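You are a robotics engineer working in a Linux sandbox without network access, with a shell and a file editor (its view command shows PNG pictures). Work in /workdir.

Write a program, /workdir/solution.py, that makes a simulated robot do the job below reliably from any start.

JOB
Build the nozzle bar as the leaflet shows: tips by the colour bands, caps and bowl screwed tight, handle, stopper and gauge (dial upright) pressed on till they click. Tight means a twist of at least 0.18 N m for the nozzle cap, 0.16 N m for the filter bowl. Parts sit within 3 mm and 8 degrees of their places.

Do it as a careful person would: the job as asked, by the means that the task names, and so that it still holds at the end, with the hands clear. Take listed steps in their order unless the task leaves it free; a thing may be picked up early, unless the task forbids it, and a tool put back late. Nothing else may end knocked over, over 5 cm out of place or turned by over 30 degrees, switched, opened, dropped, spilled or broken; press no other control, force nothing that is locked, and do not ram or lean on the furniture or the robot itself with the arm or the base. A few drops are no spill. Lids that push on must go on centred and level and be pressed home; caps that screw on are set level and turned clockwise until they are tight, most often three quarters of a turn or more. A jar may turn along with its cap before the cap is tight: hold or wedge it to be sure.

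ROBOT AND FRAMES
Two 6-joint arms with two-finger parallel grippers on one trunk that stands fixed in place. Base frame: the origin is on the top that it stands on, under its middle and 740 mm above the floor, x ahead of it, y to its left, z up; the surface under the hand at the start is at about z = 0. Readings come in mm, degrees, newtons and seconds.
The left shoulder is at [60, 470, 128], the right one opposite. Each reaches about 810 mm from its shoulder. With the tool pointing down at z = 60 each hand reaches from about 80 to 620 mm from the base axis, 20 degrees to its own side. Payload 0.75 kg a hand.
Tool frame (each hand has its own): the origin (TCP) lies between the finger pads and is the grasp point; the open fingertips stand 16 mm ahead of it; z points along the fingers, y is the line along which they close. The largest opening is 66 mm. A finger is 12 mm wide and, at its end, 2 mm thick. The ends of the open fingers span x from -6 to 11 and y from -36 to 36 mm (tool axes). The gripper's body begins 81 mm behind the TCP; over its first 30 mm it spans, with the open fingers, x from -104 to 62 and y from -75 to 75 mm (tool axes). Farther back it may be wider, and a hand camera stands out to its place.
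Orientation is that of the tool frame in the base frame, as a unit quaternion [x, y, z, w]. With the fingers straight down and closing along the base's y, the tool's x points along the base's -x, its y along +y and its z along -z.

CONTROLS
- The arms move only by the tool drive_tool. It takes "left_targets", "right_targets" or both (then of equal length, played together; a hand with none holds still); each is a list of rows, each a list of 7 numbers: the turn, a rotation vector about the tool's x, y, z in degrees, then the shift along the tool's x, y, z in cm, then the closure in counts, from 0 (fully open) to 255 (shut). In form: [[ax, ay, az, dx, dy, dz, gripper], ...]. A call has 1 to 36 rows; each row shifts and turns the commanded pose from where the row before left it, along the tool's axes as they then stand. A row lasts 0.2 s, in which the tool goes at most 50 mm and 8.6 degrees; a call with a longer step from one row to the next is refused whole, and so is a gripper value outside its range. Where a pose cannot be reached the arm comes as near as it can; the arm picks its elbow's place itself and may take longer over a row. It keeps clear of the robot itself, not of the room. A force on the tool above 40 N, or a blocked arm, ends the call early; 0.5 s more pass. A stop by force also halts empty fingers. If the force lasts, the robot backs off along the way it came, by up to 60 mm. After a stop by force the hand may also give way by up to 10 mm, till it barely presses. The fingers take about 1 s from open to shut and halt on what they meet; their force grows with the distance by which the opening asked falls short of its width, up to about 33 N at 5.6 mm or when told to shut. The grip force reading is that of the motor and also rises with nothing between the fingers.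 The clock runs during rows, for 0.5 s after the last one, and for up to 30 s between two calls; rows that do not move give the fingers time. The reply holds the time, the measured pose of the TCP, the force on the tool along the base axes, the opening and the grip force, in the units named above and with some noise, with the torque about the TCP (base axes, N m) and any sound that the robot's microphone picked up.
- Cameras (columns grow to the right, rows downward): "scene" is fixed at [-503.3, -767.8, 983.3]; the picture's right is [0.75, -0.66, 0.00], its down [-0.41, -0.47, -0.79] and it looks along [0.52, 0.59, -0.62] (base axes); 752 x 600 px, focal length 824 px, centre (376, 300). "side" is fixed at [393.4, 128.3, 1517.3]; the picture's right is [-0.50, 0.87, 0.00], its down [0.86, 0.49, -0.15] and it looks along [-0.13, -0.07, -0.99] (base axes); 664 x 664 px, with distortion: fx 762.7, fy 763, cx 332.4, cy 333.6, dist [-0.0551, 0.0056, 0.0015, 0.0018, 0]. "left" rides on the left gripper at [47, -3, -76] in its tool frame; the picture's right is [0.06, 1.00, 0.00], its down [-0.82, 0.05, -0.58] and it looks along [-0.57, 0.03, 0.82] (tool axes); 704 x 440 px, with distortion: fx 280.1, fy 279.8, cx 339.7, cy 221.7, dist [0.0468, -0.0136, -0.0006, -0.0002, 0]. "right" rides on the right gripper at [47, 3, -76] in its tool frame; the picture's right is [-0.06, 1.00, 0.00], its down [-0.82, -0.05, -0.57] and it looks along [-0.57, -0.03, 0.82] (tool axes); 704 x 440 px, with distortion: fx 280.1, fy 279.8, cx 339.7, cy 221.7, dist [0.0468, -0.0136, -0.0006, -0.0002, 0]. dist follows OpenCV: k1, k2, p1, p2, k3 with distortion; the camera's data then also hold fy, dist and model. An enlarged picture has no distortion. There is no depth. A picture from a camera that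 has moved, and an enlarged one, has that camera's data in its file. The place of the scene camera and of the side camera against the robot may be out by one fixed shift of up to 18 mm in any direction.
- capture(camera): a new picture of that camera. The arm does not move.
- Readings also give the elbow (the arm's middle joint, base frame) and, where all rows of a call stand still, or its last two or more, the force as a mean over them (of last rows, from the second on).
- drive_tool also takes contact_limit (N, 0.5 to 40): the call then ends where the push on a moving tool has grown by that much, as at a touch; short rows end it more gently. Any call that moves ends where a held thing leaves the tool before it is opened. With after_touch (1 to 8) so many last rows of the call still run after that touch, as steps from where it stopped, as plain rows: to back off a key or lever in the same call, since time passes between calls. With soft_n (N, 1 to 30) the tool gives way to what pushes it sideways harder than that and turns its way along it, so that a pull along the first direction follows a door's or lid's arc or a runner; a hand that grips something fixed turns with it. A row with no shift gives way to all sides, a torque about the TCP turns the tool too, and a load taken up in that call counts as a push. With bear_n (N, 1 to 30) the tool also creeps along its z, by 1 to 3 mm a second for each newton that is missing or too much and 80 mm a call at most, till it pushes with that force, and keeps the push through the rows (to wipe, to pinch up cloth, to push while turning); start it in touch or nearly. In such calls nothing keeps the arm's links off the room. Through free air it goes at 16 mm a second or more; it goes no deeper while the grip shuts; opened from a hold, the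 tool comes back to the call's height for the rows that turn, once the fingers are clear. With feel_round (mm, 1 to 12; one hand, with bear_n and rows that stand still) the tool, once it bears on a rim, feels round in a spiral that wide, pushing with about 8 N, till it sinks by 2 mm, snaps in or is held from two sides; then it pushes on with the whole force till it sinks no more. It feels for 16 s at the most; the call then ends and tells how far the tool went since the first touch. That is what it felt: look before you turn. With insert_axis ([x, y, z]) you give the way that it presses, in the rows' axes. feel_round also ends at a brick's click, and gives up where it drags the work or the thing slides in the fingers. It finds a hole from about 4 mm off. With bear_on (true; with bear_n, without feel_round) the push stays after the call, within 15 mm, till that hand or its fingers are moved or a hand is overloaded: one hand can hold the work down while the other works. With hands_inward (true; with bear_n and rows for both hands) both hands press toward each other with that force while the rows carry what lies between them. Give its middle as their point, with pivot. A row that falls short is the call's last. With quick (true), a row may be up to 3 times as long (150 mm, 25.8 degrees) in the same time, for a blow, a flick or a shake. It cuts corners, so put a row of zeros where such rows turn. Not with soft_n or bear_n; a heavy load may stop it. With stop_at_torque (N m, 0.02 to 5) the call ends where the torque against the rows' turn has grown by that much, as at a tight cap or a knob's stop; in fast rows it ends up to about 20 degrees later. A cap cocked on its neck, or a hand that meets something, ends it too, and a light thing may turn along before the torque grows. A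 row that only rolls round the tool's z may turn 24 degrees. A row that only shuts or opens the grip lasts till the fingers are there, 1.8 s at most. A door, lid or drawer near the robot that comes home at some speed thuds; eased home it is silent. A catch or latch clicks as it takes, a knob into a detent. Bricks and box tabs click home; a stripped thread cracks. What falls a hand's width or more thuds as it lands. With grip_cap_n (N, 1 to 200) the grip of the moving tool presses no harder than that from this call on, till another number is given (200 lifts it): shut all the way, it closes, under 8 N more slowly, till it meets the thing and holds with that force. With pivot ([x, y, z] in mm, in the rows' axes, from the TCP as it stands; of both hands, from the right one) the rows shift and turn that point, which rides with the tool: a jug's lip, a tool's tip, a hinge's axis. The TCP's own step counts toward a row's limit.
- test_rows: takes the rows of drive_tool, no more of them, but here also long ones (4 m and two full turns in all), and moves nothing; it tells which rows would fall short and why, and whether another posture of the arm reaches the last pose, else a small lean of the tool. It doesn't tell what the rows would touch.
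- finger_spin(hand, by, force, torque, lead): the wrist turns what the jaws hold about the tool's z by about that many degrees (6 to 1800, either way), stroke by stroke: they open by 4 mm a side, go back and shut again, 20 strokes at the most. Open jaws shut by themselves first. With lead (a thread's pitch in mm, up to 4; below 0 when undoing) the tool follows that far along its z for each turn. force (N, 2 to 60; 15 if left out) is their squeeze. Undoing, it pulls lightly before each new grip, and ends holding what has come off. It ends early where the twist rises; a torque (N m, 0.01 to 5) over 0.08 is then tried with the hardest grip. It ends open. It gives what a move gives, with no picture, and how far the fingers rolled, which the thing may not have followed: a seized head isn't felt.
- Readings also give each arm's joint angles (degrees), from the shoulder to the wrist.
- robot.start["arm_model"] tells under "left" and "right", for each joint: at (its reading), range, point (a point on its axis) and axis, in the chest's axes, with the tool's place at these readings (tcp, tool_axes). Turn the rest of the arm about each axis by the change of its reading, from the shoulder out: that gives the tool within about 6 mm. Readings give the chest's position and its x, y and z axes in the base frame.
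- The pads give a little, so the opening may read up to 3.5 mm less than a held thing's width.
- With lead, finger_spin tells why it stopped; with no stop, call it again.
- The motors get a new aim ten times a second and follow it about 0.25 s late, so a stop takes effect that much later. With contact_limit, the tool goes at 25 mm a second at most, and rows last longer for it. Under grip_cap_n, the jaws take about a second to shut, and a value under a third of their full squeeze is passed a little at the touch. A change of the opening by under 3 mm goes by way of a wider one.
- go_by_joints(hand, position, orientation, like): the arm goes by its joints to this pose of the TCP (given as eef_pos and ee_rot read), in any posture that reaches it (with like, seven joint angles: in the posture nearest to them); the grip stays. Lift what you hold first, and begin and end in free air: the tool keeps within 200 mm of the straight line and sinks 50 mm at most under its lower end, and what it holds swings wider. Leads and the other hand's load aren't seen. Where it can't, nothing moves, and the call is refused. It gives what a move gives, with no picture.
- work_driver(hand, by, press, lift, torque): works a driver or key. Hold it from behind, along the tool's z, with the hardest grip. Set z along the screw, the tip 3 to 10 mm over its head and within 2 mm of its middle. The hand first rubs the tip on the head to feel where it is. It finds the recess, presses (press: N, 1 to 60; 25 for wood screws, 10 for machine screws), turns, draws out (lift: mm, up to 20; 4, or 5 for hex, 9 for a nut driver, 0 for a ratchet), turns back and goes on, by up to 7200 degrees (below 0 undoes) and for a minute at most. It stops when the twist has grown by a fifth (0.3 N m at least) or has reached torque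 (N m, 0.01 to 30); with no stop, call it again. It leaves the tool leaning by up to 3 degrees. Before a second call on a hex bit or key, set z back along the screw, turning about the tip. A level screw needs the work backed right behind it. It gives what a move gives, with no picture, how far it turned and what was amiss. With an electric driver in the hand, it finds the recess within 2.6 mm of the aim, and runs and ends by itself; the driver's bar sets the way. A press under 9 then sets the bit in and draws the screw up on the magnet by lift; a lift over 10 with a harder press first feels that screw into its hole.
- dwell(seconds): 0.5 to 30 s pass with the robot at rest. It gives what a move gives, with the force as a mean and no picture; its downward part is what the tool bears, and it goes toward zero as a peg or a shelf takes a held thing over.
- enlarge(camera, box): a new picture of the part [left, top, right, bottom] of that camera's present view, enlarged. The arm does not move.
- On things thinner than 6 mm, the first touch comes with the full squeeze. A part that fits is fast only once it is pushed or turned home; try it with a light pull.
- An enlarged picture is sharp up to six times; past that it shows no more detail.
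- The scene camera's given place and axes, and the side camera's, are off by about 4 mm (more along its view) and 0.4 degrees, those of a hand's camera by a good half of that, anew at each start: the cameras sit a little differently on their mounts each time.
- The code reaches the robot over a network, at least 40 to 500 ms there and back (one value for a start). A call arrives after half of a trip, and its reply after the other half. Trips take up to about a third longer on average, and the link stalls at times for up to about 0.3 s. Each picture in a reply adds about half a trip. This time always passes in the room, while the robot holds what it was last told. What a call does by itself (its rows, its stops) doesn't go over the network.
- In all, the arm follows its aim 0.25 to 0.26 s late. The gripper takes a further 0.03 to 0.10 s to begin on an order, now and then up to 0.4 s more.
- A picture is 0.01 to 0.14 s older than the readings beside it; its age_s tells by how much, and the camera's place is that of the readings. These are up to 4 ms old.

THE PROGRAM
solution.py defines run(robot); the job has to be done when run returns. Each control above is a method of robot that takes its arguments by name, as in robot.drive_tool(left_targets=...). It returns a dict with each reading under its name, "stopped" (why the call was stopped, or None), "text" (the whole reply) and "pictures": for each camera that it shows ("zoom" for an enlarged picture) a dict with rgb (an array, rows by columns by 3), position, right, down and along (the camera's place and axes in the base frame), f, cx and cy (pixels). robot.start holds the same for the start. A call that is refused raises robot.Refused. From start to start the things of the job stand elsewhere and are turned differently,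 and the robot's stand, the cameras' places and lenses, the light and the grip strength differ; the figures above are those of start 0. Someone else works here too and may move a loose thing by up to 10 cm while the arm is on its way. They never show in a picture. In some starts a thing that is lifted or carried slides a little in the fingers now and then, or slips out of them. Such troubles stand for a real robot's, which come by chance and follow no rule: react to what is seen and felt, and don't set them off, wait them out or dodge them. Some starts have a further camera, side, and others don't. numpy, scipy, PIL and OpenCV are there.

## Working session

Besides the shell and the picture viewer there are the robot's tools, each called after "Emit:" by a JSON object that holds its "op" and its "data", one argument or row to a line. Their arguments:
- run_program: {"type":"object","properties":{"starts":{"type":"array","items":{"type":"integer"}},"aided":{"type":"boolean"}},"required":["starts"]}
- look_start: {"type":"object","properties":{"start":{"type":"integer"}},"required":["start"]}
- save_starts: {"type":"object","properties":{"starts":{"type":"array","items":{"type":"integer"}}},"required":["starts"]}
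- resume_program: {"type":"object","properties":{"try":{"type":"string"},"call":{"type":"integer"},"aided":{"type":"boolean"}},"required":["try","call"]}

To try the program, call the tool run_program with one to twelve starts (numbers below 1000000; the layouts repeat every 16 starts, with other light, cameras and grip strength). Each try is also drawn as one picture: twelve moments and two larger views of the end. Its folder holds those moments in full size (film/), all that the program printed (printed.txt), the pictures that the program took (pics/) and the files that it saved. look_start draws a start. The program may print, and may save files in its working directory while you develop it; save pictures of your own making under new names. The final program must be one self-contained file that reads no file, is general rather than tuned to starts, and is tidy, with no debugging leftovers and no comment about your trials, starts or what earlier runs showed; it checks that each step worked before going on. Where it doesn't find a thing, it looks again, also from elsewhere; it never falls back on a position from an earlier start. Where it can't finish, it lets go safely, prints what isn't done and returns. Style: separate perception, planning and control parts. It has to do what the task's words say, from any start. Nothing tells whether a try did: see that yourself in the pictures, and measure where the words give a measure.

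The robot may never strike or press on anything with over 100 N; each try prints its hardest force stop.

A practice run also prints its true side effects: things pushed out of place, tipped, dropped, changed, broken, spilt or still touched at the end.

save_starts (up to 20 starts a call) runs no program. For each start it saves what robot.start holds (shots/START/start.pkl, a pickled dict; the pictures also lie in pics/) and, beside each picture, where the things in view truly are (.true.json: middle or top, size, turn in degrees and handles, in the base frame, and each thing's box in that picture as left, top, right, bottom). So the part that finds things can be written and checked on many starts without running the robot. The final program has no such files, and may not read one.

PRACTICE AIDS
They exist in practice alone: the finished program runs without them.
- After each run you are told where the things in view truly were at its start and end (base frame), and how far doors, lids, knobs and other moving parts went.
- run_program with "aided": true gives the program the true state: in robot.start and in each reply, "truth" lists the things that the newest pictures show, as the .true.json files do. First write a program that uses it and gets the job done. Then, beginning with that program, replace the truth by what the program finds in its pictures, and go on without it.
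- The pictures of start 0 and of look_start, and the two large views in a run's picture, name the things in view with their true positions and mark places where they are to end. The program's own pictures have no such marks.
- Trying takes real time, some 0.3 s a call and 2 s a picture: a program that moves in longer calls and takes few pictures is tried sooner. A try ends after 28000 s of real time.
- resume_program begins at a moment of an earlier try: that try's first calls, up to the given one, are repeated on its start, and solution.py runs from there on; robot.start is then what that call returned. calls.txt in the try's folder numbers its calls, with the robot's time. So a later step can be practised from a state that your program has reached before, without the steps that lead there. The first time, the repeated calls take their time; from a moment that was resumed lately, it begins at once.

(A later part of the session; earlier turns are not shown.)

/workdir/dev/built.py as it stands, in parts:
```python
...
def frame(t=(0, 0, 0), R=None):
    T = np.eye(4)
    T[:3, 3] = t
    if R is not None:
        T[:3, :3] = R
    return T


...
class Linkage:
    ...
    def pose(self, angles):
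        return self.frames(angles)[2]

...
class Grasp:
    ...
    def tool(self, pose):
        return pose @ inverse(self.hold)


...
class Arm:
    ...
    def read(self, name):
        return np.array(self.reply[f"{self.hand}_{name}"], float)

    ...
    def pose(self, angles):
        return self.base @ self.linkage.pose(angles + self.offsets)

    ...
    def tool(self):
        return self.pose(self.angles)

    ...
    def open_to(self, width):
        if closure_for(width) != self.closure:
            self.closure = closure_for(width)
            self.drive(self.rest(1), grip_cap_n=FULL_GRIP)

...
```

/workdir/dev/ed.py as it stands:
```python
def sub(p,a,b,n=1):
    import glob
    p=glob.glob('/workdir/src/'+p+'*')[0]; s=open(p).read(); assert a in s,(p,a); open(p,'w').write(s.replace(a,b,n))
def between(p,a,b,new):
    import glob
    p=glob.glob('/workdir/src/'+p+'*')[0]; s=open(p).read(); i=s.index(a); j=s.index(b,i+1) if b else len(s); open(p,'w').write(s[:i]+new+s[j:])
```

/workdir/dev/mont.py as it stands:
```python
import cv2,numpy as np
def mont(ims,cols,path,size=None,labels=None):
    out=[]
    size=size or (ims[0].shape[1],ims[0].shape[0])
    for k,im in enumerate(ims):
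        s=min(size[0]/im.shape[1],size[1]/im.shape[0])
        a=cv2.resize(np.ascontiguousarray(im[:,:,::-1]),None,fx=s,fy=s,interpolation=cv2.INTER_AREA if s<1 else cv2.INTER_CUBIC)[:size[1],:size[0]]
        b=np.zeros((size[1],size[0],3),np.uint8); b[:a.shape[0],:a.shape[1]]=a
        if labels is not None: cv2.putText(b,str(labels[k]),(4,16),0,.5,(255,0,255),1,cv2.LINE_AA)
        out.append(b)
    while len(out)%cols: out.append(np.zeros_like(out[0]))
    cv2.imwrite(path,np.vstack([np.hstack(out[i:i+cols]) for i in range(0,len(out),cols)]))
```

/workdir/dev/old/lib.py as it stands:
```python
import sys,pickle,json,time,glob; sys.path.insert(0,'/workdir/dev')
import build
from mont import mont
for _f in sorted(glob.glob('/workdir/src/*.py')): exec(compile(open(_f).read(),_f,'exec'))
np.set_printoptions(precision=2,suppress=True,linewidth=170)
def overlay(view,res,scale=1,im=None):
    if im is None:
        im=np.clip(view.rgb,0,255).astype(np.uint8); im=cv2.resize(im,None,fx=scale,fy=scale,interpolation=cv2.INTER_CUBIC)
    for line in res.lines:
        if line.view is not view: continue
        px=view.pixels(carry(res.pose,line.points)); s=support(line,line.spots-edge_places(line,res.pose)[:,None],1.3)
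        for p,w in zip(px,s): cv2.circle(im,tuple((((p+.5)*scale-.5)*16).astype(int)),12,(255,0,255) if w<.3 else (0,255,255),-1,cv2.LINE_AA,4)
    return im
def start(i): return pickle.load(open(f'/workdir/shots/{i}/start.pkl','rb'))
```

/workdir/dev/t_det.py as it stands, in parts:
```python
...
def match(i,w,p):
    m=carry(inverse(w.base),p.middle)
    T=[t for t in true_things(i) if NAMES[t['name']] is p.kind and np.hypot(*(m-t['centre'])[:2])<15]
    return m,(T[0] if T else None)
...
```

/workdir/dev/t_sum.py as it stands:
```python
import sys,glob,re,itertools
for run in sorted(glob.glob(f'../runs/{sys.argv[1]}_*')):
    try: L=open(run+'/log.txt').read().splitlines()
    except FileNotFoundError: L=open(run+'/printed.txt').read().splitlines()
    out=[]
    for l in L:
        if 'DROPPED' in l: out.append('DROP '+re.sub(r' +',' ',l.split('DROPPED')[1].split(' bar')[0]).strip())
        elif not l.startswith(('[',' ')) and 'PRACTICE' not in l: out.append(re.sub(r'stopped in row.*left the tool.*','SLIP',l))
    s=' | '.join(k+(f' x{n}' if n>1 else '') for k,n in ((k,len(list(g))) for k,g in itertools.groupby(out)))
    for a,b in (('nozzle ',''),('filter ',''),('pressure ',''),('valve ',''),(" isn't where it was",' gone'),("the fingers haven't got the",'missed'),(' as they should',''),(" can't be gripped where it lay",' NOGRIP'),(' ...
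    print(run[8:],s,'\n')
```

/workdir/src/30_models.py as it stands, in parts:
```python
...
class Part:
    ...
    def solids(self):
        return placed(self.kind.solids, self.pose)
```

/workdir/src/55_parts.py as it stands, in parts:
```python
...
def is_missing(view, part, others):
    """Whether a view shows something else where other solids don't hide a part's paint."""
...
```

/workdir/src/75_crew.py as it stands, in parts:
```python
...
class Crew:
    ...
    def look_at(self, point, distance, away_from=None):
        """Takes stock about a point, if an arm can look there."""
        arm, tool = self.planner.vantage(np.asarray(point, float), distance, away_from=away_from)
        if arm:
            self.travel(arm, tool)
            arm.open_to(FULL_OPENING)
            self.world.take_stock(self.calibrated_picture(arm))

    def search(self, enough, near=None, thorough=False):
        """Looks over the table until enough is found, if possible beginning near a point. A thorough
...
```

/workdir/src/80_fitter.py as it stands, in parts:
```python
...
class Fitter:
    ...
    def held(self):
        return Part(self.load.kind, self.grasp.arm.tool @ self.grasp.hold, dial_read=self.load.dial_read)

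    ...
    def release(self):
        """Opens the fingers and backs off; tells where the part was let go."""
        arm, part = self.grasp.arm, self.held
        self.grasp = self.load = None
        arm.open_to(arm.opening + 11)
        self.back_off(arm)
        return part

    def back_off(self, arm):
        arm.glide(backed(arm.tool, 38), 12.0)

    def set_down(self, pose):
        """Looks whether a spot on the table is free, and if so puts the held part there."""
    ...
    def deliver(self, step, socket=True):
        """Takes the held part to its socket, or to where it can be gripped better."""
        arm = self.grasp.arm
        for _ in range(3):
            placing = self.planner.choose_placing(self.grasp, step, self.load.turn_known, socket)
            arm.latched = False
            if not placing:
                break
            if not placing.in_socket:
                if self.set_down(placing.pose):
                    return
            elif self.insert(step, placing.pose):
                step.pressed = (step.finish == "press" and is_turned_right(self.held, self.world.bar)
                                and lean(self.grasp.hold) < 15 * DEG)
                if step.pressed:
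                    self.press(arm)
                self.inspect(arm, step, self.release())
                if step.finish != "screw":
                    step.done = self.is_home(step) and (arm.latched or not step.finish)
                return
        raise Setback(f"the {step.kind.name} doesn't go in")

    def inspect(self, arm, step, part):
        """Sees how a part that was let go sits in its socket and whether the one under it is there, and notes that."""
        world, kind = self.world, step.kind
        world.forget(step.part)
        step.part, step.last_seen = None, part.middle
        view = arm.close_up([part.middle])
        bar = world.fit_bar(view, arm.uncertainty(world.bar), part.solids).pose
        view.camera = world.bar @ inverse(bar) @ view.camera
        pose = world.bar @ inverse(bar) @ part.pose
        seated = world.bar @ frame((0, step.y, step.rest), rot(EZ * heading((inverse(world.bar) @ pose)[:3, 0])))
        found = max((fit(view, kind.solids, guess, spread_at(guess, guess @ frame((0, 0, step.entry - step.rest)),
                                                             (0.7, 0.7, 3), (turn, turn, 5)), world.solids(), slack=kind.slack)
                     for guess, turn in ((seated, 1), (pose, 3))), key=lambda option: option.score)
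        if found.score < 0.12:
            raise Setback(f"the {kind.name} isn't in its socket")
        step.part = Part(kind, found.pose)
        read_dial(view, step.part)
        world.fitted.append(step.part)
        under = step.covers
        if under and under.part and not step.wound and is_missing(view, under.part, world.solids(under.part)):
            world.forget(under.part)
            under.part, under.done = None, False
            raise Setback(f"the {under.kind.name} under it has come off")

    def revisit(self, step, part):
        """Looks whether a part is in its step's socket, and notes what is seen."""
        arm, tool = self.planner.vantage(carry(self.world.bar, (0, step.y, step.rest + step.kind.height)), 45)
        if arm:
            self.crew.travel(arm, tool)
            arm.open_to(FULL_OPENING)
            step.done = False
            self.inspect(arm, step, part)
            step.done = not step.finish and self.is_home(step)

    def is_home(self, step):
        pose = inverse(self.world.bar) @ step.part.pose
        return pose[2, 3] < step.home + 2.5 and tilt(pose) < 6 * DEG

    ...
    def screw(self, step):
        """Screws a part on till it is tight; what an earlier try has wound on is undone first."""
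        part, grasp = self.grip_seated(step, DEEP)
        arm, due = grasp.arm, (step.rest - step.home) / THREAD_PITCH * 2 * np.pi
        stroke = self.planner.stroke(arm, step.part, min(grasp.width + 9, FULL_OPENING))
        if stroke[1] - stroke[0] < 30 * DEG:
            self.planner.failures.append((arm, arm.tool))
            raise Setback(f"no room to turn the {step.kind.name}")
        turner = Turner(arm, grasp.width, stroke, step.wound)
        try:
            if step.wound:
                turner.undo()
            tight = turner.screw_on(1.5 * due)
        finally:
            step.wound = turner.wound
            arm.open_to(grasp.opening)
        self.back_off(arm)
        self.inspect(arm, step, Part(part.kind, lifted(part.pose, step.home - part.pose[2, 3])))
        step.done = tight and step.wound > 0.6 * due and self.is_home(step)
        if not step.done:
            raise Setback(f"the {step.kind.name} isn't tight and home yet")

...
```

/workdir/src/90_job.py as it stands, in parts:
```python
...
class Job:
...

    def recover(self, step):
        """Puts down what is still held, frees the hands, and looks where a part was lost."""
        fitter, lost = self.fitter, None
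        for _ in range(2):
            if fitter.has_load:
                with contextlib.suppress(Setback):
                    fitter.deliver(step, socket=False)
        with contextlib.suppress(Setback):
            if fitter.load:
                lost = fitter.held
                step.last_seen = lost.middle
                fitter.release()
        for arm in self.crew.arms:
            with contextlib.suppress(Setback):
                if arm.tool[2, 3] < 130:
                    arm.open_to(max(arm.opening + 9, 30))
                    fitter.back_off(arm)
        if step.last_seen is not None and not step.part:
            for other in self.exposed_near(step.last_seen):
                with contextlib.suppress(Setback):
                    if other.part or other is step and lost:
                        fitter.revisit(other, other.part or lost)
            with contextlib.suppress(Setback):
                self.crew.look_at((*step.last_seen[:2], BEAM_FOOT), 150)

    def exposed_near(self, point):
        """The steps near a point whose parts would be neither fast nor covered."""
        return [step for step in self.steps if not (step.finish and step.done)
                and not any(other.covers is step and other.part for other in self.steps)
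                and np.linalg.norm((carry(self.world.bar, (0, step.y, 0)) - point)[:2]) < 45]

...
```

```bash
cd /workdir/dev; cat > t_insp.py <<'EOF'
import sys,glob,re,collections
import numpy as np
rows=[]
for run in sorted(sum((glob.glob(f'../runs/{r}_*') for r in sys.argv[1:]),[])):
    try: L=open(run+'/log.txt').read().splitlines()
    except FileNotFoundError: continue
    for i,l in enumerate(L):
        m=re.match(r'\[\d+ \d+\] +inspect (\w+) (.*?) ([a-z ]+)@',l)
        if m:
            fits=[]
            for l2 in L[i+1:i+7]:
                f=re.search(r'fit (\d+)_\w+ score ([\d.]+) n (\d+)',l2)
                if f: fits.append((f[1],float(f[2]),int(f[3])))
                else: break
            rev=any('revisit' in x for x in L[max(0,i-8):i])
            rows.append((run[8:],l.split('inspect')[1].split('@')[0],rev,fits))
by=collections.defaultdict(list)
for run,name,rev,f in rows:
    if len(f)<3: continue
    k=[w for w in ('strainer','tip','cap','screen','bowl','handle','stopper','gauge') if w in name][0]
    by[k].append((f[0][2],f[0][1],max(f[1][1],f[2][1])))
    if rev or max(f[1][1],f[2][1])<.25: print(run,name,'REV'*rev,f)
for k,v in by.items():
    v=np.array(v); print(k,len(v),'bar n',np.quantile(v[:,0],[0,.1,.5]),'bar s',np.quantile(v[:,1],[0,.1,.5]),'part',np.quantile(v[:,2],[0,.05,.5]))
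EOF
python3 t_insp.py 031 032 034 035; grep -h "tighten" ../runs/03[245]_*/log.txt | grep True | sed 's/.*wound \([0-9-]*\).*/\1/' | sort -n | awk '{a[NR]=$1} END{print NR; for(i=0;i<=20;i++) printf "%s ", a[int(1+i*(NR-1)/20)]; print ""}'
```

```text
032_start80  left yellow tip 2 yellow tip  [('273', 0.54, 763), ('274', 0.23, 192), ('275', 0.23, 190)]
032_start80  right blue tip 4 blue tip  [('328', 0.45, 789), ('329', 0.24, 200), ('330', 0.24, 196)]
032_start83  right blue tip 4 blue tip  [('289', 0.44, 860), ('290', 0.22, 189), ('291', 0.22, 189)]
032_start86  right yellow tip 3 yellow tip  [('453', 0.43, 761), ('454', 0.21, 182), ('455', 0.21, 182)]
032_start94  left yellow tip 2 yellow tip  [('404', 0.53, 767), ('405', 0.23, 186), ('406', 0.23, 184)]
034_start112  right strainer 4 strainer REV [('237', 0.46, 586), ('238', 0.38, 151), ('239', 0.38, 149)]
034_start112  right blue tip 4 blue tip REV [('240', 0.43, 504), ('241', 0.01, 198), ('242', 0.0, 224)]
034_start114  right yellow tip 3 yellow tip  [('237', 0.56, 795), ('238', 0.22, 189), ('239', 0.22, 187)]
034_start116  left yellow tip 2 yellow tip  [('187', 0.52, 745), ('188', 0.23, 178), ('189', 0.22, 171)]
034_start117  left blue tip 1 blue tip  [('142', 0.45, 892), ('143', 0.24, 198), ('144', 0.23, 200)]
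034_start117  left filter bowl filter bowl  [('412', 0.35, 205), ('413', 0.24, 296), ('414', 0.23, 295)]
034_start119  left yellow tip 2 yellow tip  [('207', 0.48, 760), ('208', 0.23, 183), ('209', 0.22, 179)]
034_start119  left yellow tip 3 yellow tip  [('255', 0.49, 779), ('256', 0.24, 181), ('257', 0.23, 177)]
034_start121  left strainer 1 strainer REV [('055', 0.48, 399), ('056', 0.0, 152), ('057', 0.0, 220)]
034_start125  left strainer 2 strainer REV [('103', 0.55, 863), ('104', 0.38, 154), ('105', 0.37, 153)]
034_start125  right blue tip 4 blue tip  [('225', 0.42, 881), ('226', 0.23, 192), ('227', 0.21, 191)]
034_start126  right yellow tip 3 yellow tip  [('274', 0.51, 753), ('275', 0.18, 183), ('276', 0.18, 178)]
034_start127  left strainer 1 strainer REV [('088', 0.51, 908), ('089', 0.48, 154), ('090', 0.48, 155)]
034_start127  right yellow tip 3 yellow tip  [('214', 0.54, 768), ('215', 0.24, 174), ('216', 0.24, 174)]
035_start200  right strainer 3 strainer REV [('101', 0.56, 930), ('102', 0.0, 154), ('103', 0.01, 233)]
035_start200  left strainer 1 strainer REV [('204', 0.45, 838), ('205', 0.51, 153), ('206', 0.51, 152)]
035_start200  left blue tip 1 blue tip REV [('207', 0.52, 395), ('208', 0.0, 192), ('209', 0.0, 199)]
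035_start202  right strainer 4 strainer REV [('123', 0.5, 592), ('124', 0.0, 153), ('125', 0.07, 158)]
035_start202  left blue tip 1 blue tip  [('186', 0.43, 798), ('187', 0.2, 204), ('188', 0.18, 190)]
035_start202  left yellow tip 2 yellow tip  [('204', 0.5, 796), ('205', 0.21, 187), ('206', 0.19, 183)]
035_start202  left yellow tip 3 yellow tip  [('230', 0.51, 787), ('231', 0.19, 191), ('232', 0.18, 193)]
035_start202  left filter bowl filter bowl  [('528', 0.44, 482), ('529', 0.24, 290), ('530', 0.24, 289)]
035_start203  right yellow tip 2 yellow tip REV [('350', 0.4, 416), ('351', 0.36, 188), ('352', 0.37, 188)]
035_start203  right blue tip 4 blue tip REV [('395', 0.48, 854), ('396', 0.27, 179), ('397', 0.3, 190)]
035_start203  right blue tip 4 blue tip REV [('487', 0.43, 665), ('488', 0.35, 183), ('489', 0.34, 183)]
035_start204  left strainer 1 strainer REV [('061', 0.53, 904), ('062', 0.0, 152), ('063', 0.03, 224)]
035_start204  left filter screen filter screen REV [('493', 0.45, 512), ('494', 0.03, 192), ('495', 0.0, 283)]
035_start205  left strainer 2 strainer REV [('091', 0.52, 908), ('092', 0.0, 151), ('093', 0.01, 226)]
035_start205  left filter bowl filter bowl  [('601', 0.32, 150), ('602', 0.2, 312), ('603', 0.11, 245)]
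035_start209  left yellow tip 2 yellow tip  [('173', 0.51, 769), ('174', 0.23, 177), ('175', 0.24, 181)]
035_start209  left blue tip 1 blue tip REV [('279', 0.44, 803), ('280', 0.26, 197), ('281', 0.27, 189)]
035_start209  left nozzle cap 1 nozzle cap REV [('282', 0.46, 694), ('283', 0.0, 306), ('284', 0.03, 414)]
035_start211  left strainer 1 strainer REV [('059', 0.4, 948), ('060', 0.0, 160), ('061', 0.01, 249)]
035_start211  left strainer 2 strainer REV [('599', 0.41, 854), ('600', 0.39, 153), ('601', 0.42, 130)]
035_start211  left yellow tip 2 yellow tip REV [('602', 0.4, 754), ('603', 0.0, 186), ('604', 0.0, 263)]
035_start211  left yellow tip 2 yellow tip  [('855', 0.33, 632), ('856', 0.16, 119), ('857', 0.18, 149)]
035_start214  left strainer 1 strainer REV [('151', 0.42, 670), ('152', 0.46, 155), ('153', 0.46, 155)]
035_start214  left blue tip 1 blue tip REV [('154', 0.42, 604), ('155', 0.0, 214), ('156', 0.02, 259)]
035_start214  left strainer 2 strainer REV [('194', 0.42, 725), ('195', 0.43, 162), ('196', 0.42, 162)]
035_start214  left yellow tip 2 yellow tip REV [('197', 0.47, 569), ('198', 0.02, 186), ('199', 0.01, 206)]
035_start214  right yellow tip 3 yellow tip  [('256', 0.5, 773), ('257', 0.24, 176), ('258', 0.22, 163)]
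035_start214  right strainer 4 strainer REV [('265', 0.48, 895), ('266', 0.47, 154), ('267', 0.48, 155)]
035_start214  right blue tip 4 blue tip REV [('268', 0.49, 846), ('269', 0.0, 204), ('270', 0.01, 231)]
035_start214  left yellow tip 2 yellow tip REV [('531', 0.44, 624), ('532', 0.37, 198), ('533', 0.37, 198)]
035_start214  left filter screen filter screen REV [('680', 0.39, 614), ('681', 0.48, 187), ('682', 0.48, 182)]
035_start214  left filter bowl filter bowl REV [('683', 0.36, 221), ('684', 0.04, 255), ('685', 0.02, 284)]
strainer 133 bar n [341.  520.8 868. ] bar s [0.34 0.42 0.5 ] part [0.    0.328 0.44 ]
tip 133 bar n [267.  602.4 779. ] bar s [0.33  0.432 0.49 ] part [0.   0.18 0.3 ]
cap 226 bar n [206.  259.5 497.5] bar s [0.3   0.395 0.47 ] part [0.03 0.39 0.46]
screen 34 bar n [438.  587.1 624. ] bar s [0.37 0.38 0.39] part [0.03 0.38 0.44]
bowl 62 bar n [145.  169.  403.5] bar s [0.29  0.33  0.395] part [0.04   0.2405 0.31  ]
handle 71 bar n [254. 261. 267.] bar s [0.26 0.3  0.35] part [0.27  0.305 0.35 ]
stopper 36 bar n [337. 498. 575.] bar s [0.27  0.32  0.355] part [0.32   0.3475 0.475 ]
gauge 30 bar n [180.  260.1 423.5] bar s [0.31 0.33 0.36] part [0.65  0.689 0.73 ]
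136
1070 1079 1085 1088 1093 1098 1101 1104 1106 1108 1111 1115 1121 1124 1131 1139 1159 1166 1181 1211 1564 
```

```bash
cd /workdir; cp -r src src_bak_035; cd dev; python3 - <<'EOF'
from ed import *
# the tip alone can be knocked off unnoticed; a second look at a socket where a part was last seen
sub('80','''        under = step.covers
        if under and under.part and not step.wound and is_missing(view, under.part, world.solids(under.part)):
''','''        under = step.covers
        if kind is CAP and under.part and not step.wound and is_missing(view, under.part, world.solids(under.part)):
''')
sub('80','''"""Sees how a part that was let go sits in its socket and whether the one under it is there, and notes that."""''',
 '''"""Sees how a part that was let go sits in its socket, and whether a cap has its tip; notes that."""''')
sub('80','''    def revisit(self, step, part):
        """Looks whether a part is in its step's socket, and notes what is seen."""
''','''    def revisit(self, step):
        """Looks whether a step's socket holds its part, and notes what is seen."""
        part = step.part or Part(step.kind, self.world.bar @ frame((0, step.y, step.rest)))
''')
sub('80','''                if self.set_down(placing.pose):
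                    return
''','''                if self.set_down(placing.pose):
                    step.last_seen = placing.pose[:3, 3]
                    return
''')
sub('80','''        step.done = tight and step.wound > 0.6 * due and self.is_home(step)
''','''        home = self.is_home(step) or step.kind is BOWL and step.wound > due  # glass shows poorly
        step.done = tight and home and step.wound > 0.6 * due
''')
between('90','    def recover(self, step):','    def exposed_near','''    def recover(self, step):
        """Puts down what is still held, frees the hands, and looks where the trouble was."""
        fitter, spot = self.fitter, step.last_seen
        for _ in range(2):
            if fitter.has_load:
                with contextlib.suppress(Setback):
                    fitter.deliver(step, socket=False)
        with contextlib.suppress(Setback):
            if fitter.load:
                spot = step.last_seen = fitter.held.middle
                fitter.release()
        for arm in self.crew.arms:
            with contextlib.suppress(Setback):
                if arm.tool[2, 3] < 130:
                    arm.open_to(max(arm.opening + 9, 30))
                    fitter.back_off(arm)
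        if spot is not None and not step.part:
            for other in self.exposed_near(spot):
                with contextlib.suppress(Setback):
                    if other.part or other is step and step.last_seen[2] > BAR_TOP:
                        fitter.revisit(other)
            with contextlib.suppress(Setback):
                self.crew.look_at((*spot[:2], BEAM_FOOT), 150)

''')
EOF
python3 t_sum.py 035
```

```text
035_start200 DROP strainer 1 at [196.3 49. 123.1] | DROP strainer 2 at [248.5 4.5 118.9] | DROP strainer 3 at [371.5 -40.8 134.5] | DROP blue tip 1 at [334.8 105. 132.1] | DROP cap 2 at [381.5 151. 165.7] | cap 2: cap gone | DROP cap 3 at [ 323.6 -195.3 144.4] | cap 4: cap gone x3 | cap 4: no cap is to be found | cap 4: cap gone x3 | cap 4: no cap is to be found | DROP stopper at [ 305.2 -226.3 123.1] | gauge: gauge gone | cap 4: cap gone x3 | cap 4: no cap is to be found | Not done: cap 4 

035_start202 strainer 2: strainer gone | DROP strainer 4 at [381.1 11.1 134.8] | strainer 4: strainer gone | strainer 4: missed strainer | strainer 4: strainer gone | DROP yellow tip 3 at [360.6 104.3 145.8] | DROP blue tip 4 at [ 274.2 -173. 131.2] | DROP cap 4 at [ 386.4 -235.3 125.4] | cap 4: hand is blocked | The bar is built. 

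035_start203 DROP yellow tip 2 at [165.8 113. 128.3] | yellow tip 2: yellow tip gone | DROP cap 1 at [374.1 147.3 141.7] | cap 2: cap gone x2 | DROP cap 2 at [212.3 139.7 96.3] | cap 2: socket can't be made out | DROP cap 3 at [ 393.3 -177.1 148.1] | cap 4: cap gone x5 | cap 4: no cap is to be found x2 | DROP handle at [194.7 38.3 91.7] | handle: no handle is to be found x2 | DROP stopper at [ 342.9 -114.1 146.1] | stopper: stopper NOGRIP | cap 4: cap gone x2 | cap 4: no cap is to be found | Not done: cap 4 

035_start204 DROP strainer 1 at [412.8 134.1 134.3] | DROP strainer 2 at [312.5 151.4 142.7] | DROP yellow tip 2 at [336.7 130.1 142.2] | blue tip 4: blue tip gone | DROP cap 2 at [260. 124.4 131.6] | DROP screen at [394. 281.3 139.7] | DROP bowl at [462.6 304.2 181.5] | The bar is built. 

035_start205 DROP strainer 1 at [268.6 325.4 140.8] | DROP strainer 2 at [317.3 70.3 136.3] | DROP strainer 4 at [211. -47.3 151.5] | cap 1: cap gone | cap 3: cap gone | DROP cap 4 at [359.1 -14.2 132.3] | bowl: bowl isn't tight and home yet | The bar is built. 

035_start206 DROP strainer 1 at [284.1 208.4 146.2] | strainer 2: SLIP | strainer 3: missed strainer | DROP blue tip 1 at [126.5 120. 117.6] | DROP blue tip 4 at [ 399.8 -283.7 97.6] | DROP cap 4 at [ 209.5 -176.8 142.9] | cap 4: blue tip under it has come off | blue tip 4: strainer under it has come off | strainer 4: strainer gone x7 | strainer 4: no strainer is to be found | strainer 4: strainer gone x2 | DROP screen at [140.9 195.6 133.5] | strainer 4: strainer gone x5 | strainer 4: no strainer is to be found | Not done: strainer 4, blue tip 4, cap 4 

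035_start209 DROP strainer 1 at [259.6 128.7 122.8] | yellow tip 3: yellow tip has slipped from fingers | DROP yellow tip 3 at [ 155. -111.3 85.3] | yellow tip 3: yellow tip NOGRIP x2 | DROP cap 1 at [401.1 150.1 141.9] | cap 1: cap has slipped from fingers | cap 2: yellow tip under it has come off | cap 3: yellow tip under it has come off | DROP screen at [427.9 468.2 132.1] | screen: screen doesn't go in | DROP gauge at [ 205.6 -183.5 122.7] | The bar is built. 

035_start210 DROP strainer 1 at [480. 183.8 127.2] | DROP handle at [131.8 106.9 121.7] | The bar is built. 

035_start211 DROP strainer 1 at [428.6 172.1 134.2] | strainer 4: strainer gone x4 | strainer 4: no strainer is to be found | strainer 4: strainer gone x2 | strainer 4: no strainer is to be found | DROP yellow tip 2 at [404.8 124.9 141.2] | yellow tip 2: yellow tip NOGRIP x13 | DROP cap 1 at [451.3 308.3 136.6] | DROP screen at [467.9 281.8 140.5] | screen: missed screen | bowl: bowl gone x2 | bowl: no bowl is to be found | strainer 4: no strainer is to be found | Not done: strainer 4, blue tip 4, cap 4 

035_start214 DROP strainer 1 at [411.2 162.2 136.3] | DROP strainer 2 at [ 297.3 -156.8 148.6] | DROP blue tip 1 at [402.5 109.5 130.8] | DROP yellow tip 2 at [429. 40.6 130.5] | DROP blue tip 4 at [433.4 -99.3 133.2] | DROP cap 2 at [496.2 142.3 200.4] | cap 2: cap gone | cap 2: cap doesn't go in | DROP bowl at [417.4 279.9 183.9] | bowl: missed bowl x2 | stopper: missed stopper | The bar is built. 
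```

```bash
cd /workdir/dev; grep -n "DROPPED valve" ../runs/035_start203/log.txt; awk '/DROPPED valve/{f=1} f' ../runs/035_start203/log.txt | grep -v "calibrate\|fit \|BEHIND" | cut -c1-220 | head -50; echo; awk '/DROPPED valve/{f=1} f' ../runs/035_start203/log.txt | grep -n "valve handle@" | cut -c1-250 | head
```

```text
3223:[1736 4251]  DROPPED valve handle at [194.7  38.3  91.7] bar [415. -45.   0.]
[1736 4251]  DROPPED valve handle at [194.7  38.3  91.7] bar [415. -45.   0.]
valve handle: PRACTICE DROP
[1736 4251] recover valve handle
[1736 4251]  release
[1738 4254]   => release valve handle@[192.3  41.7  75. ] t1.5 y-139.5
[1738 4254]  look_at (192.09, 41.80, 19.50) 150
[1738 4254]   move right [ 290. -440.  260.] t180.0 y180.0 None
[1739 4259]   move left [183.3  57.  169.5] t180.0 y120.0 None
[1742 4264]   stock 150 1.0s 7 new [] lost []
[1742 4264] ==== ADVANCE valve handle try 2
[1742 4264] look_at [200.    0.   19.5] 130 [1. 0. 0.]
[1742 4264]  move left [290. 440. 260.] t180.0 y180.0 None
[1743 4270]  move right [212.5  -0.  149.5] t180.0 y-0.0 None
[1746 4280]  stock 152 0.7s 7 new [] lost []
[1746 4280] look_at [130.  200.   19.5] 180 None
[1746 4280]  move right [ 290. -440.  260.] t180.0 y180.0 None
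[1747 4289]  move left [117.5 221.7 199.5] t180.0 y120.0 None
[1749 4292]  stock 154 0.7s 7 new [] lost []
[1749 4292] look_at [200.  180.   19.5] 130 [1. 0. 0.]
[1749 4292]  move left [212.5 180.  149.5] t180.0 y-0.0 None
[1751 4299]  stock 156 0.8s 7 new [] lost []
[1751 4299] look_at [60.   0.  19.5] 130 [1. 0. 0.]
[1751 4299]  move left [ 66.2 -10.8 149.5] t180.0 y-60.0 None
[1753 4304]  stock 158 0.6s 7 new [] lost []
[1753 4304] look_at [330.  200.   19.5] 180 None
[1753 4304]  move left [355.  200.  199.5] t180.0 y-0.0 None
[1755 4309]  stock 160 0.4s 7 new [] lost []
[1755 4309] look_at [340.    0.   19.5] 130 [1. 0. 0.]
[1755 4309]  move left [290. 440. 260.] t180.0 y180.0 None
[1756 4318]  move right [350.8  -6.2 149.5] t180.0 y-30.0 None
[1758 4324]  stock 162 1.4s 7 new [] lost []
[1758 4324] look_at [200.    0.   19.5] 130 [-1. -0. -0.]
[1758 4324]  move right [ 290. -440.  260.] t180.0 y180.0 None
[1759 4333]  move left [187.5   0.  149.5] t180.0 y180.0 None
[1761 4337]  stock 164 0.7s 7 new [] lost []
[1761 4337] look_at [ 130.  -200.    19.5] 180 None
[1761 4337]  move left [290. 440. 260.] t180.0 y180.0 None
[1762 4343]  move right [ 117.5 -221.7  199.5] t180.0 y-120.0 None
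[1764 4347]  stock 166 1.0s 8 new ['stopper@[185.6   7.6  12.9] t92.5 y-136.5'] lost []
[1764 4347] look_at [ 60.  180.   19.5] 130 [1. 0. 0.]
[1764 4347]  move right [ 290. -440.  260.] t180.0 y180.0 None
[1765 4352]  move left [ 72.5 180.  149.5] t180.0 y-0.0 None
[1767 4360]  stock 168 0.2s 8 new [] lost []
[1767 4360] look_at [340.  180.   19.5] 130 [1. 0. 0.]
[1767 4360]  move left [352.5 180.  149.5] t180.0 y-0.0 None
[1769 4364]  stock 170 0.5s 8 new [] lost []
[1769 4364] look_at [ 330.  -200.    19.5] 180 None
[1769 4364]  move left [290. 440. 260.] t180.0 y180.0 None
[1770 4373]  move right [ 308.3 -212.5  199.5] t180.0 y-150.0 None
[1772 4375]  stock 172 0.5s 8 new [] lost []

5:[1738 4254]   => release valve handle@[192.3  41.7  75. ] t1.5 y-139.5
1012:[2257 5921]   stock 520 1.1s 9 new ['valve handle@[239.2  -3.9  -0.1] t0.2 y154.6'] lost ['pressure gauge@[224.8 -15.3   0.6] t0.2 y0.0']
1514:[2492 6634] pick valve handle@[239.2  -3.9  -0.1] t0.2 y154.6 valve handle
1515:[2492 6634]  approach valve handle@[239.2  -3.9  -0.1] t0.2 y154.6 function
1521:[2496 6644]   examine 726 valve handle@[240.1  -3.8  17.1] t178.5 y-26.0 moved [-0.  -0.5  0.8] 
1527:[2500 6687]   examine 729 valve handle@[240.4  -3.9  15.1] t179.9 y-26.2 moved [ 0.4  0.1 -2. ] 
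1529:[2500 6687]   => approach (valve handle@[240.4  -3.9  15.1] t179.9 y-26.2, G(right lean135 w55 o66 c15.4))
1530:[2500 6687]  close_in valve handle@[240.4  -3.9  15.1] t179.9 y-26.2 G(right lean135 w55 o66 c15.4)
1536:[2506 6728]   => close_in valve handle@[240.5  -3.9  14.8] t179.7 y-26.4
1543:[2508 6730]  move right [155.8  76.4  85.1] t135.0 y-30.3 valve handle@[ 6.6 -0.2  4.9] t45.0 y-0.1
```

```bash
cd /workdir/dev; cat t_pick.py sheet.py lib.py; grep -n "ADVANCE filter bowl" ../runs/035_start211/log.txt; grep "bowl" ../runs/035_start211/log.txt | cut -c1-260 | head -50
```

```text
import sys,glob,numpy as np
from PIL import Image
from mont import mont
ims=[];labs=[]
for a in sys.argv[2:]:
    r,n=a.split(':'); f=sorted(glob.glob(f'../runs/{r}/o*_{n}_*.jpg'))[0]
    ims.append(np.array(Image.open(f).convert('RGB'))); labs.append('                             '+r[9:])
c=int(sys.argv[1]); mont(ims,c,'../pics/s.png',(1560//c,int(1560//c*.625)),labs)
import sys,glob,cv2,os
sys.path.insert(0,'/workdir/dev')
from mont import mont
# sheet.py run cols pattern-or-numbers...
run=glob.glob(f'/workdir/runs/{sys.argv[1]}*')[0]; cols=int(sys.argv[2]); fs=[]
for p in sys.argv[3:]:
    fs+=sorted(glob.glob(f'{run}/o*_{int(p):03d}_*.jpg' if p.isdigit() else f'{run}/o*{p}*.jpg'))
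w=min(704,2000//cols)
mont([cv2.imread(f)[:,:,::-1] for f in fs],cols,'/workdir/pics/s.png',(w,int(w*440/704)))
print(len(fs))
import sys,pickle,json,time,glob,os; sys.path.insert(0,'/workdir/dev')
import build
from mont import mont
for _f in sorted(glob.glob('/workdir/src/*.py')): exec(compile(open(_f).read(),_f,'exec'))
_log=open('/workdir/dev/x_log.py').read()
exec(compile(_log[:_log.index('def _tag')],'/workdir/dev/x_log.py','exec'))
exec(_log[_log.index('def _brief'):_log.index('def traced')]); exec(_log[_log.index('def draw_parts'):_log.index('_take =')])
np.set_printoptions(precision=2,suppress=True,linewidth=170)
def start(i): return pickle.load(open(f'/workdir/shots/{i}/start.pkl','rb'))
class FakeRobot:
    def __init__(s,i): s.start=start(i)
NAMES={'strainer':STRAINER,'blue nozzle tip':TIPS['blue'],'yellow nozzle tip':TIPS['yellow'],'filter screen':SCREEN,'nozzle cap':CAP,'filter bowl':BOWL,'valve handle':HANDLE,'pressure gauge':GAUGE,'drain stopper':STOPPER}
def true_things(i): return json.load(open(f'/workdir/shots/{i%16}/pics/000_scene.true.json'))['things']
BARS=[(370,95),(420,45),(420,-55),(420,45),(420,45),(370,-5),(420,-5),(370,95),(370,-5),(370,95),(420,95),(420,-55),(420,45),(320,45),(270,-5),(370,-5)]
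def true_bar(i): return frame((*BARS[i%16],0))
brief=_brief
def load_job(path):
    job=load(path)
    for s,n in zip(job.steps,job_steps(job.world.bands)): s.rims=n.rims; s.__dict__.pop('entry',0)
    return job
3338:[1760 4406] ==== ADVANCE filter bowl try 1
3354:[1768 4418] ==== ADVANCE filter bowl try 2
3369:[1776 4429] ==== ADVANCE filter bowl try 3
3770:[1962 4984] ==== ADVANCE filter bowl try 13
3856:[2007 5037] ==== ADVANCE filter bowl try 14
[25 51]  stock 034 0.7s 11 new ['nozzle cap@[360.3 523.2  -0. ] t0.1 y-0.0', 'blue tip@[240.9 223.3  -0.6] t0.1 y0.0', 'filter bowl@[554.  483.7  -0.6] t0.4 y-0.0', 'strainer@[317.1 383.1  -0.6] t0.2 y0.0'] lost []
[1760 4406] ==== ADVANCE filter bowl try 1
[1760 4406] pick filter bowl@[555.9 480.5  -0.4] t1.0 y-0.9 filter bowl
[1760 4406]  approach filter bowl@[555.9 480.5  -0.4] t1.0 y-0.9 function
filter bowl: the filter bowl isn't where it was
[1764 4412] recover filter bowl
[1768 4418]   stock 236 0.4s 9 new ['filter bowl@[556.8 481.9  -0.1] t0.4 y5.0'] lost []
[1768 4418] ==== ADVANCE filter bowl try 2
[1768 4418] pick filter bowl@[556.8 481.9  -0.1] t0.4 y5.0 filter bowl
[1768 4418]  approach filter bowl@[556.8 481.9  -0.1] t0.4 y5.0 function
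filter bowl: the filter bowl isn't where it was
[1772 4423] recover filter bowl
[1776 4429] ==== ADVANCE filter bowl try 3
filter bowl: no filter bowl is to be found
[1959 4978] recover filter bowl
[1962 4984]   stock 403 0.8s 7 new ['filter bowl@[557.2 481.8  -0.5] t0.4 y-4.1'] lost []
[1962 4984] ==== ADVANCE filter bowl try 13
[1962 4984] pick filter bowl@[557.2 481.8  -0.5] t0.4 y-4.1 filter bowl
[1962 4984]  approach filter bowl@[557.2 481.8  -0.5] t0.4 y-4.1 function
[1966 4988]   examine 406 filter bowl@[557.4 482.6  -1.5] t0.4 y0.1 moved [ 0.7  0.  -0.4] 
[1966 4988]   => approach (filter bowl@[557.4 482.6  -1.5] t0.4 y0.1, G(left lean0 w49 o64 c0.1))
[1966 4988]  close_in filter bowl@[557.4 482.6  -1.5] t0.4 y0.1 G(left lean0 w49 o64 c0.1)
[1974 5001]   => close_in filter bowl@[557.4 482.3  -1.8] t0.3 y0.1
[1976 5003] insert filter bowl [431.4 314.9  63.5] t0.0 y4.2
[1976 5003]  move left [433.2 314.8 181. ] t179.6 y-177.7 filter bowl@[ 1.4  0.2 49.1] t179.6 y178.1
[2006 5037]  => release filter bowl@[432.6 314.8  66.1] t0.3 y4.2
[2006 5037] inspect left filter bowl filter bowl@[432.6 314.8  66.1] t0.3 y4.2
[2007 5037] ==== ADVANCE filter bowl try 14
[2007 5037] screw filter bowl
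[2007 5037]  approach filter bowl@[429.2 315.7  62.1] t0.0 y4.1 function
[2010 5040]   => approach (filter bowl@[429.2 315.7  62.1] t0.0 y4.1, G(left lean0 w49 o64 c0.0))
[2010 5040]  close_in filter bowl@[429.2 315.7  62.1] t0.0 y4.1 G(left lean0 w49 o64 c0.0)
[2017 5050]   => close_in filter bowl@[432.  315.   62.3] t0.0 y4.1
[2044 5112]  inspect left filter bowl filter bowl@[432. 315.  58.] t0.0 y4.1
```

```bash
cd /workdir/dev; sed -n 3338,3370p ../runs/035_start211/log.txt | cut -c1-200; python3 t_pick.py 3 035_start203:150 035_start203:152 035_start203:162 035_start203:164 035_start203:726 035_start211:233 035_start211:234 035_start211:238 035_start211:239 2>&1 | tail -2; ls ../runs/035_start211/o17[67]*
```

```text
[1760 4406] ==== ADVANCE filter bowl try 1
[1760 4406] pick filter bowl@[555.9 480.5  -0.4] t1.0 y-0.9 filter bowl
[1760 4406]  approach filter bowl@[555.9 480.5  -0.4] t1.0 y-0.9 function
[1760 4406]   choose_grasp G(left lean1 w49 o64 c0.2) 
[1760 4406]   move left [555.9 481.   99.8] t179.8 y42.4 None
[1763 4412]   fit 232_calibrated_picture score 0.40 n 317 chg [-1.2 -1.1  1.5 -0.1  0.  -0.1]
[1763 4412]   calibrate left base [ 8.1 33.7  0.7] t0.1 y-0.7 off [ 1.2 -0.   0.1 -1.5 -0.8 -2. ] 
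[1763 4412]   stock 233 0.4s 9 new [] lost []
[1764 4412]   examine 234 None moved None 
filter bowl: the filter bowl isn't where it was
[1764 4412] recover filter bowl
[1766 4416]  look_at (556.23, 480.96, 19.50) 150
[1766 4416]   move left [571.4 489.7 169.5] t180.0 y30.0 None
[1768 4418]   fit 235_calibrated_picture score 0.41 n 238 chg [-0.8 -1.   1.1 -0.1  0.1 -0. ]
[1768 4418]   calibrate left base [ 8.1 33.7  0.7] t0.1 y-0.7 off [ 1.2 -0.   0.1 -1.5 -0.8 -2. ] 
[1768 4418]   stock 236 0.4s 9 new ['filter bowl@[556.8 481.9  -0.1] t0.4 y5.0'] lost []
[1768 4418] ==== ADVANCE filter bowl try 2
[1768 4418] pick filter bowl@[556.8 481.9  -0.1] t0.4 y5.0 filter bowl
[1768 4418]  approach filter bowl@[556.8 481.9  -0.1] t0.4 y5.0 function
[1768 4418]   choose_grasp G(left lean0 w49 o64 c0.3) 
[1768 4418]   move left [556.2 481.2 100.1] t179.7 y87.5 None
[1771 4423]   fit 237_calibrated_picture score 0.34 n 212 chg [-0.6 -1.   1.3 -0.2 -0.  -0.1]
[1771 4423]   calibrate left base [ 8.1 33.7  0.7] t0.1 y-0.7 off [ 1.2 -0.   0.1 -1.5 -0.8 -2. ] 
[1771 4423]   stock 238 0.7s 9 new [] lost []
[1772 4423]   examine 239 None moved None 
filter bowl: the filter bowl isn't where it was
[1772 4423] recover filter bowl
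[1774 4427]  look_at (556.60, 481.76, 19.50) 150
[1774 4427]   move left [556.6 499.3 169.5] t180.0 y90.0 None
[1776 4429]   fit 240_calibrated_picture score 0.28 n 281 chg [-0.5 -0.9  1.  -0.1  0.  -0.1]
[1776 4429]   stock 241 0.8s 8 new [] lost []
[1776 4429] ==== ADVANCE filter bowl try 3
[1776 4429] look_at [530.  470.   19.5] 180 None
../runs/035_start211/o1760_229_inspect.jpg
../runs/035_start211/o1760_230_inspect.jpg
../runs/035_start211/o1760_231_inspect.jpg
../runs/035_start211/o1763_232_calibrated_picture.jpg
../runs/035_start211/o1763_233_stock.jpg
../runs/035_start211/o1764_234_examine.jpg
../runs/035_start211/o1768_235_calibrated_picture.jpg
../runs/035_start211/o1768_236_stock.jpg
../runs/035_start211/o1771_237_calibrated_picture.jpg
../runs/035_start211/o1771_238_stock.jpg
../runs/035_start211/o1772_239_examine.jpg
../runs/035_start211/o1776_240_calibrated_picture.jpg
../runs/035_start211/o1776_241_stock.jpg
../runs/035_start211/o1778_242_calibrated_picture.jpg
../runs/035_start211/o1778_243_stock.jpg
```

View /workdir/pics/s.png

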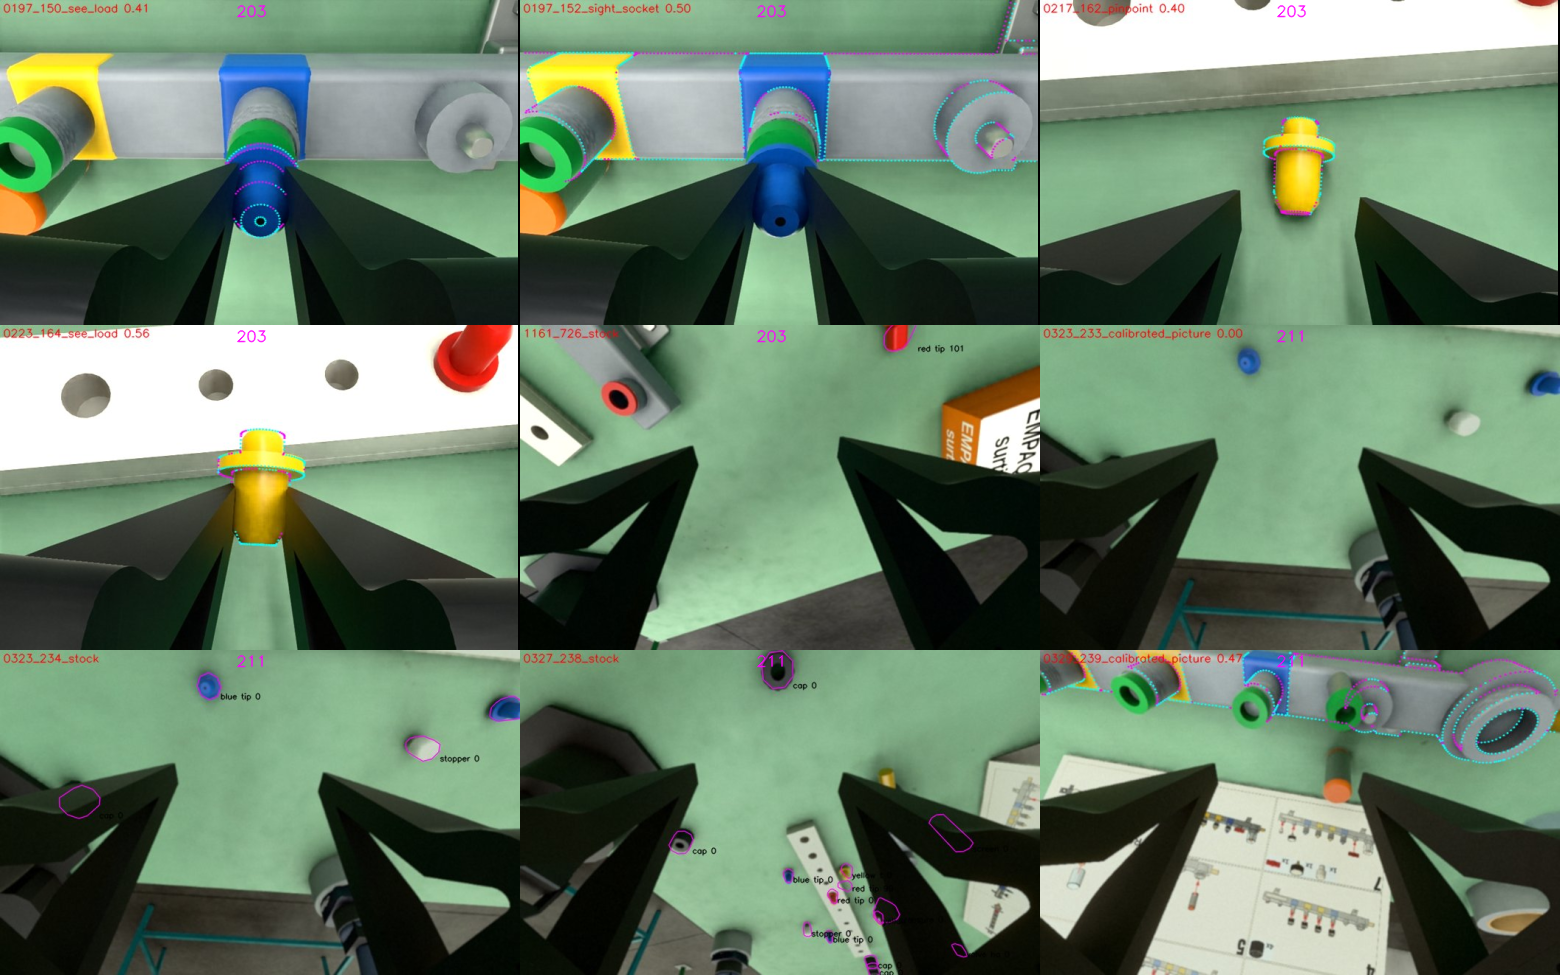

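```bash
cd /workdir/dev; cat > t_pk.py <<'EOF'
import sys,glob,numpy as np
from PIL import Image
from mont import mont
ims=[];labs=[]
for a in sys.argv[2:]:
    r,n=a.split(':'); f=sorted(glob.glob(f'../runs/{r}/o{n}*.jpg'))[-1]
    ims.append(np.array(Image.open(f).convert('RGB'))); labs.append('                             '+r[9:])
c=int(sys.argv[1]); mont(ims,c,'../pics/s.png',(1560//c,int(1560//c*.625)),labs)
EOF
python3 t_pk.py 3 035_start203:1742 035_start203:1746 035_start203:1758 035_start203:1761 035_start203:2496 035_start211:1763 035_start211:1764 035_start211:1772 035_start211:1966
```

```text
(no output)
```

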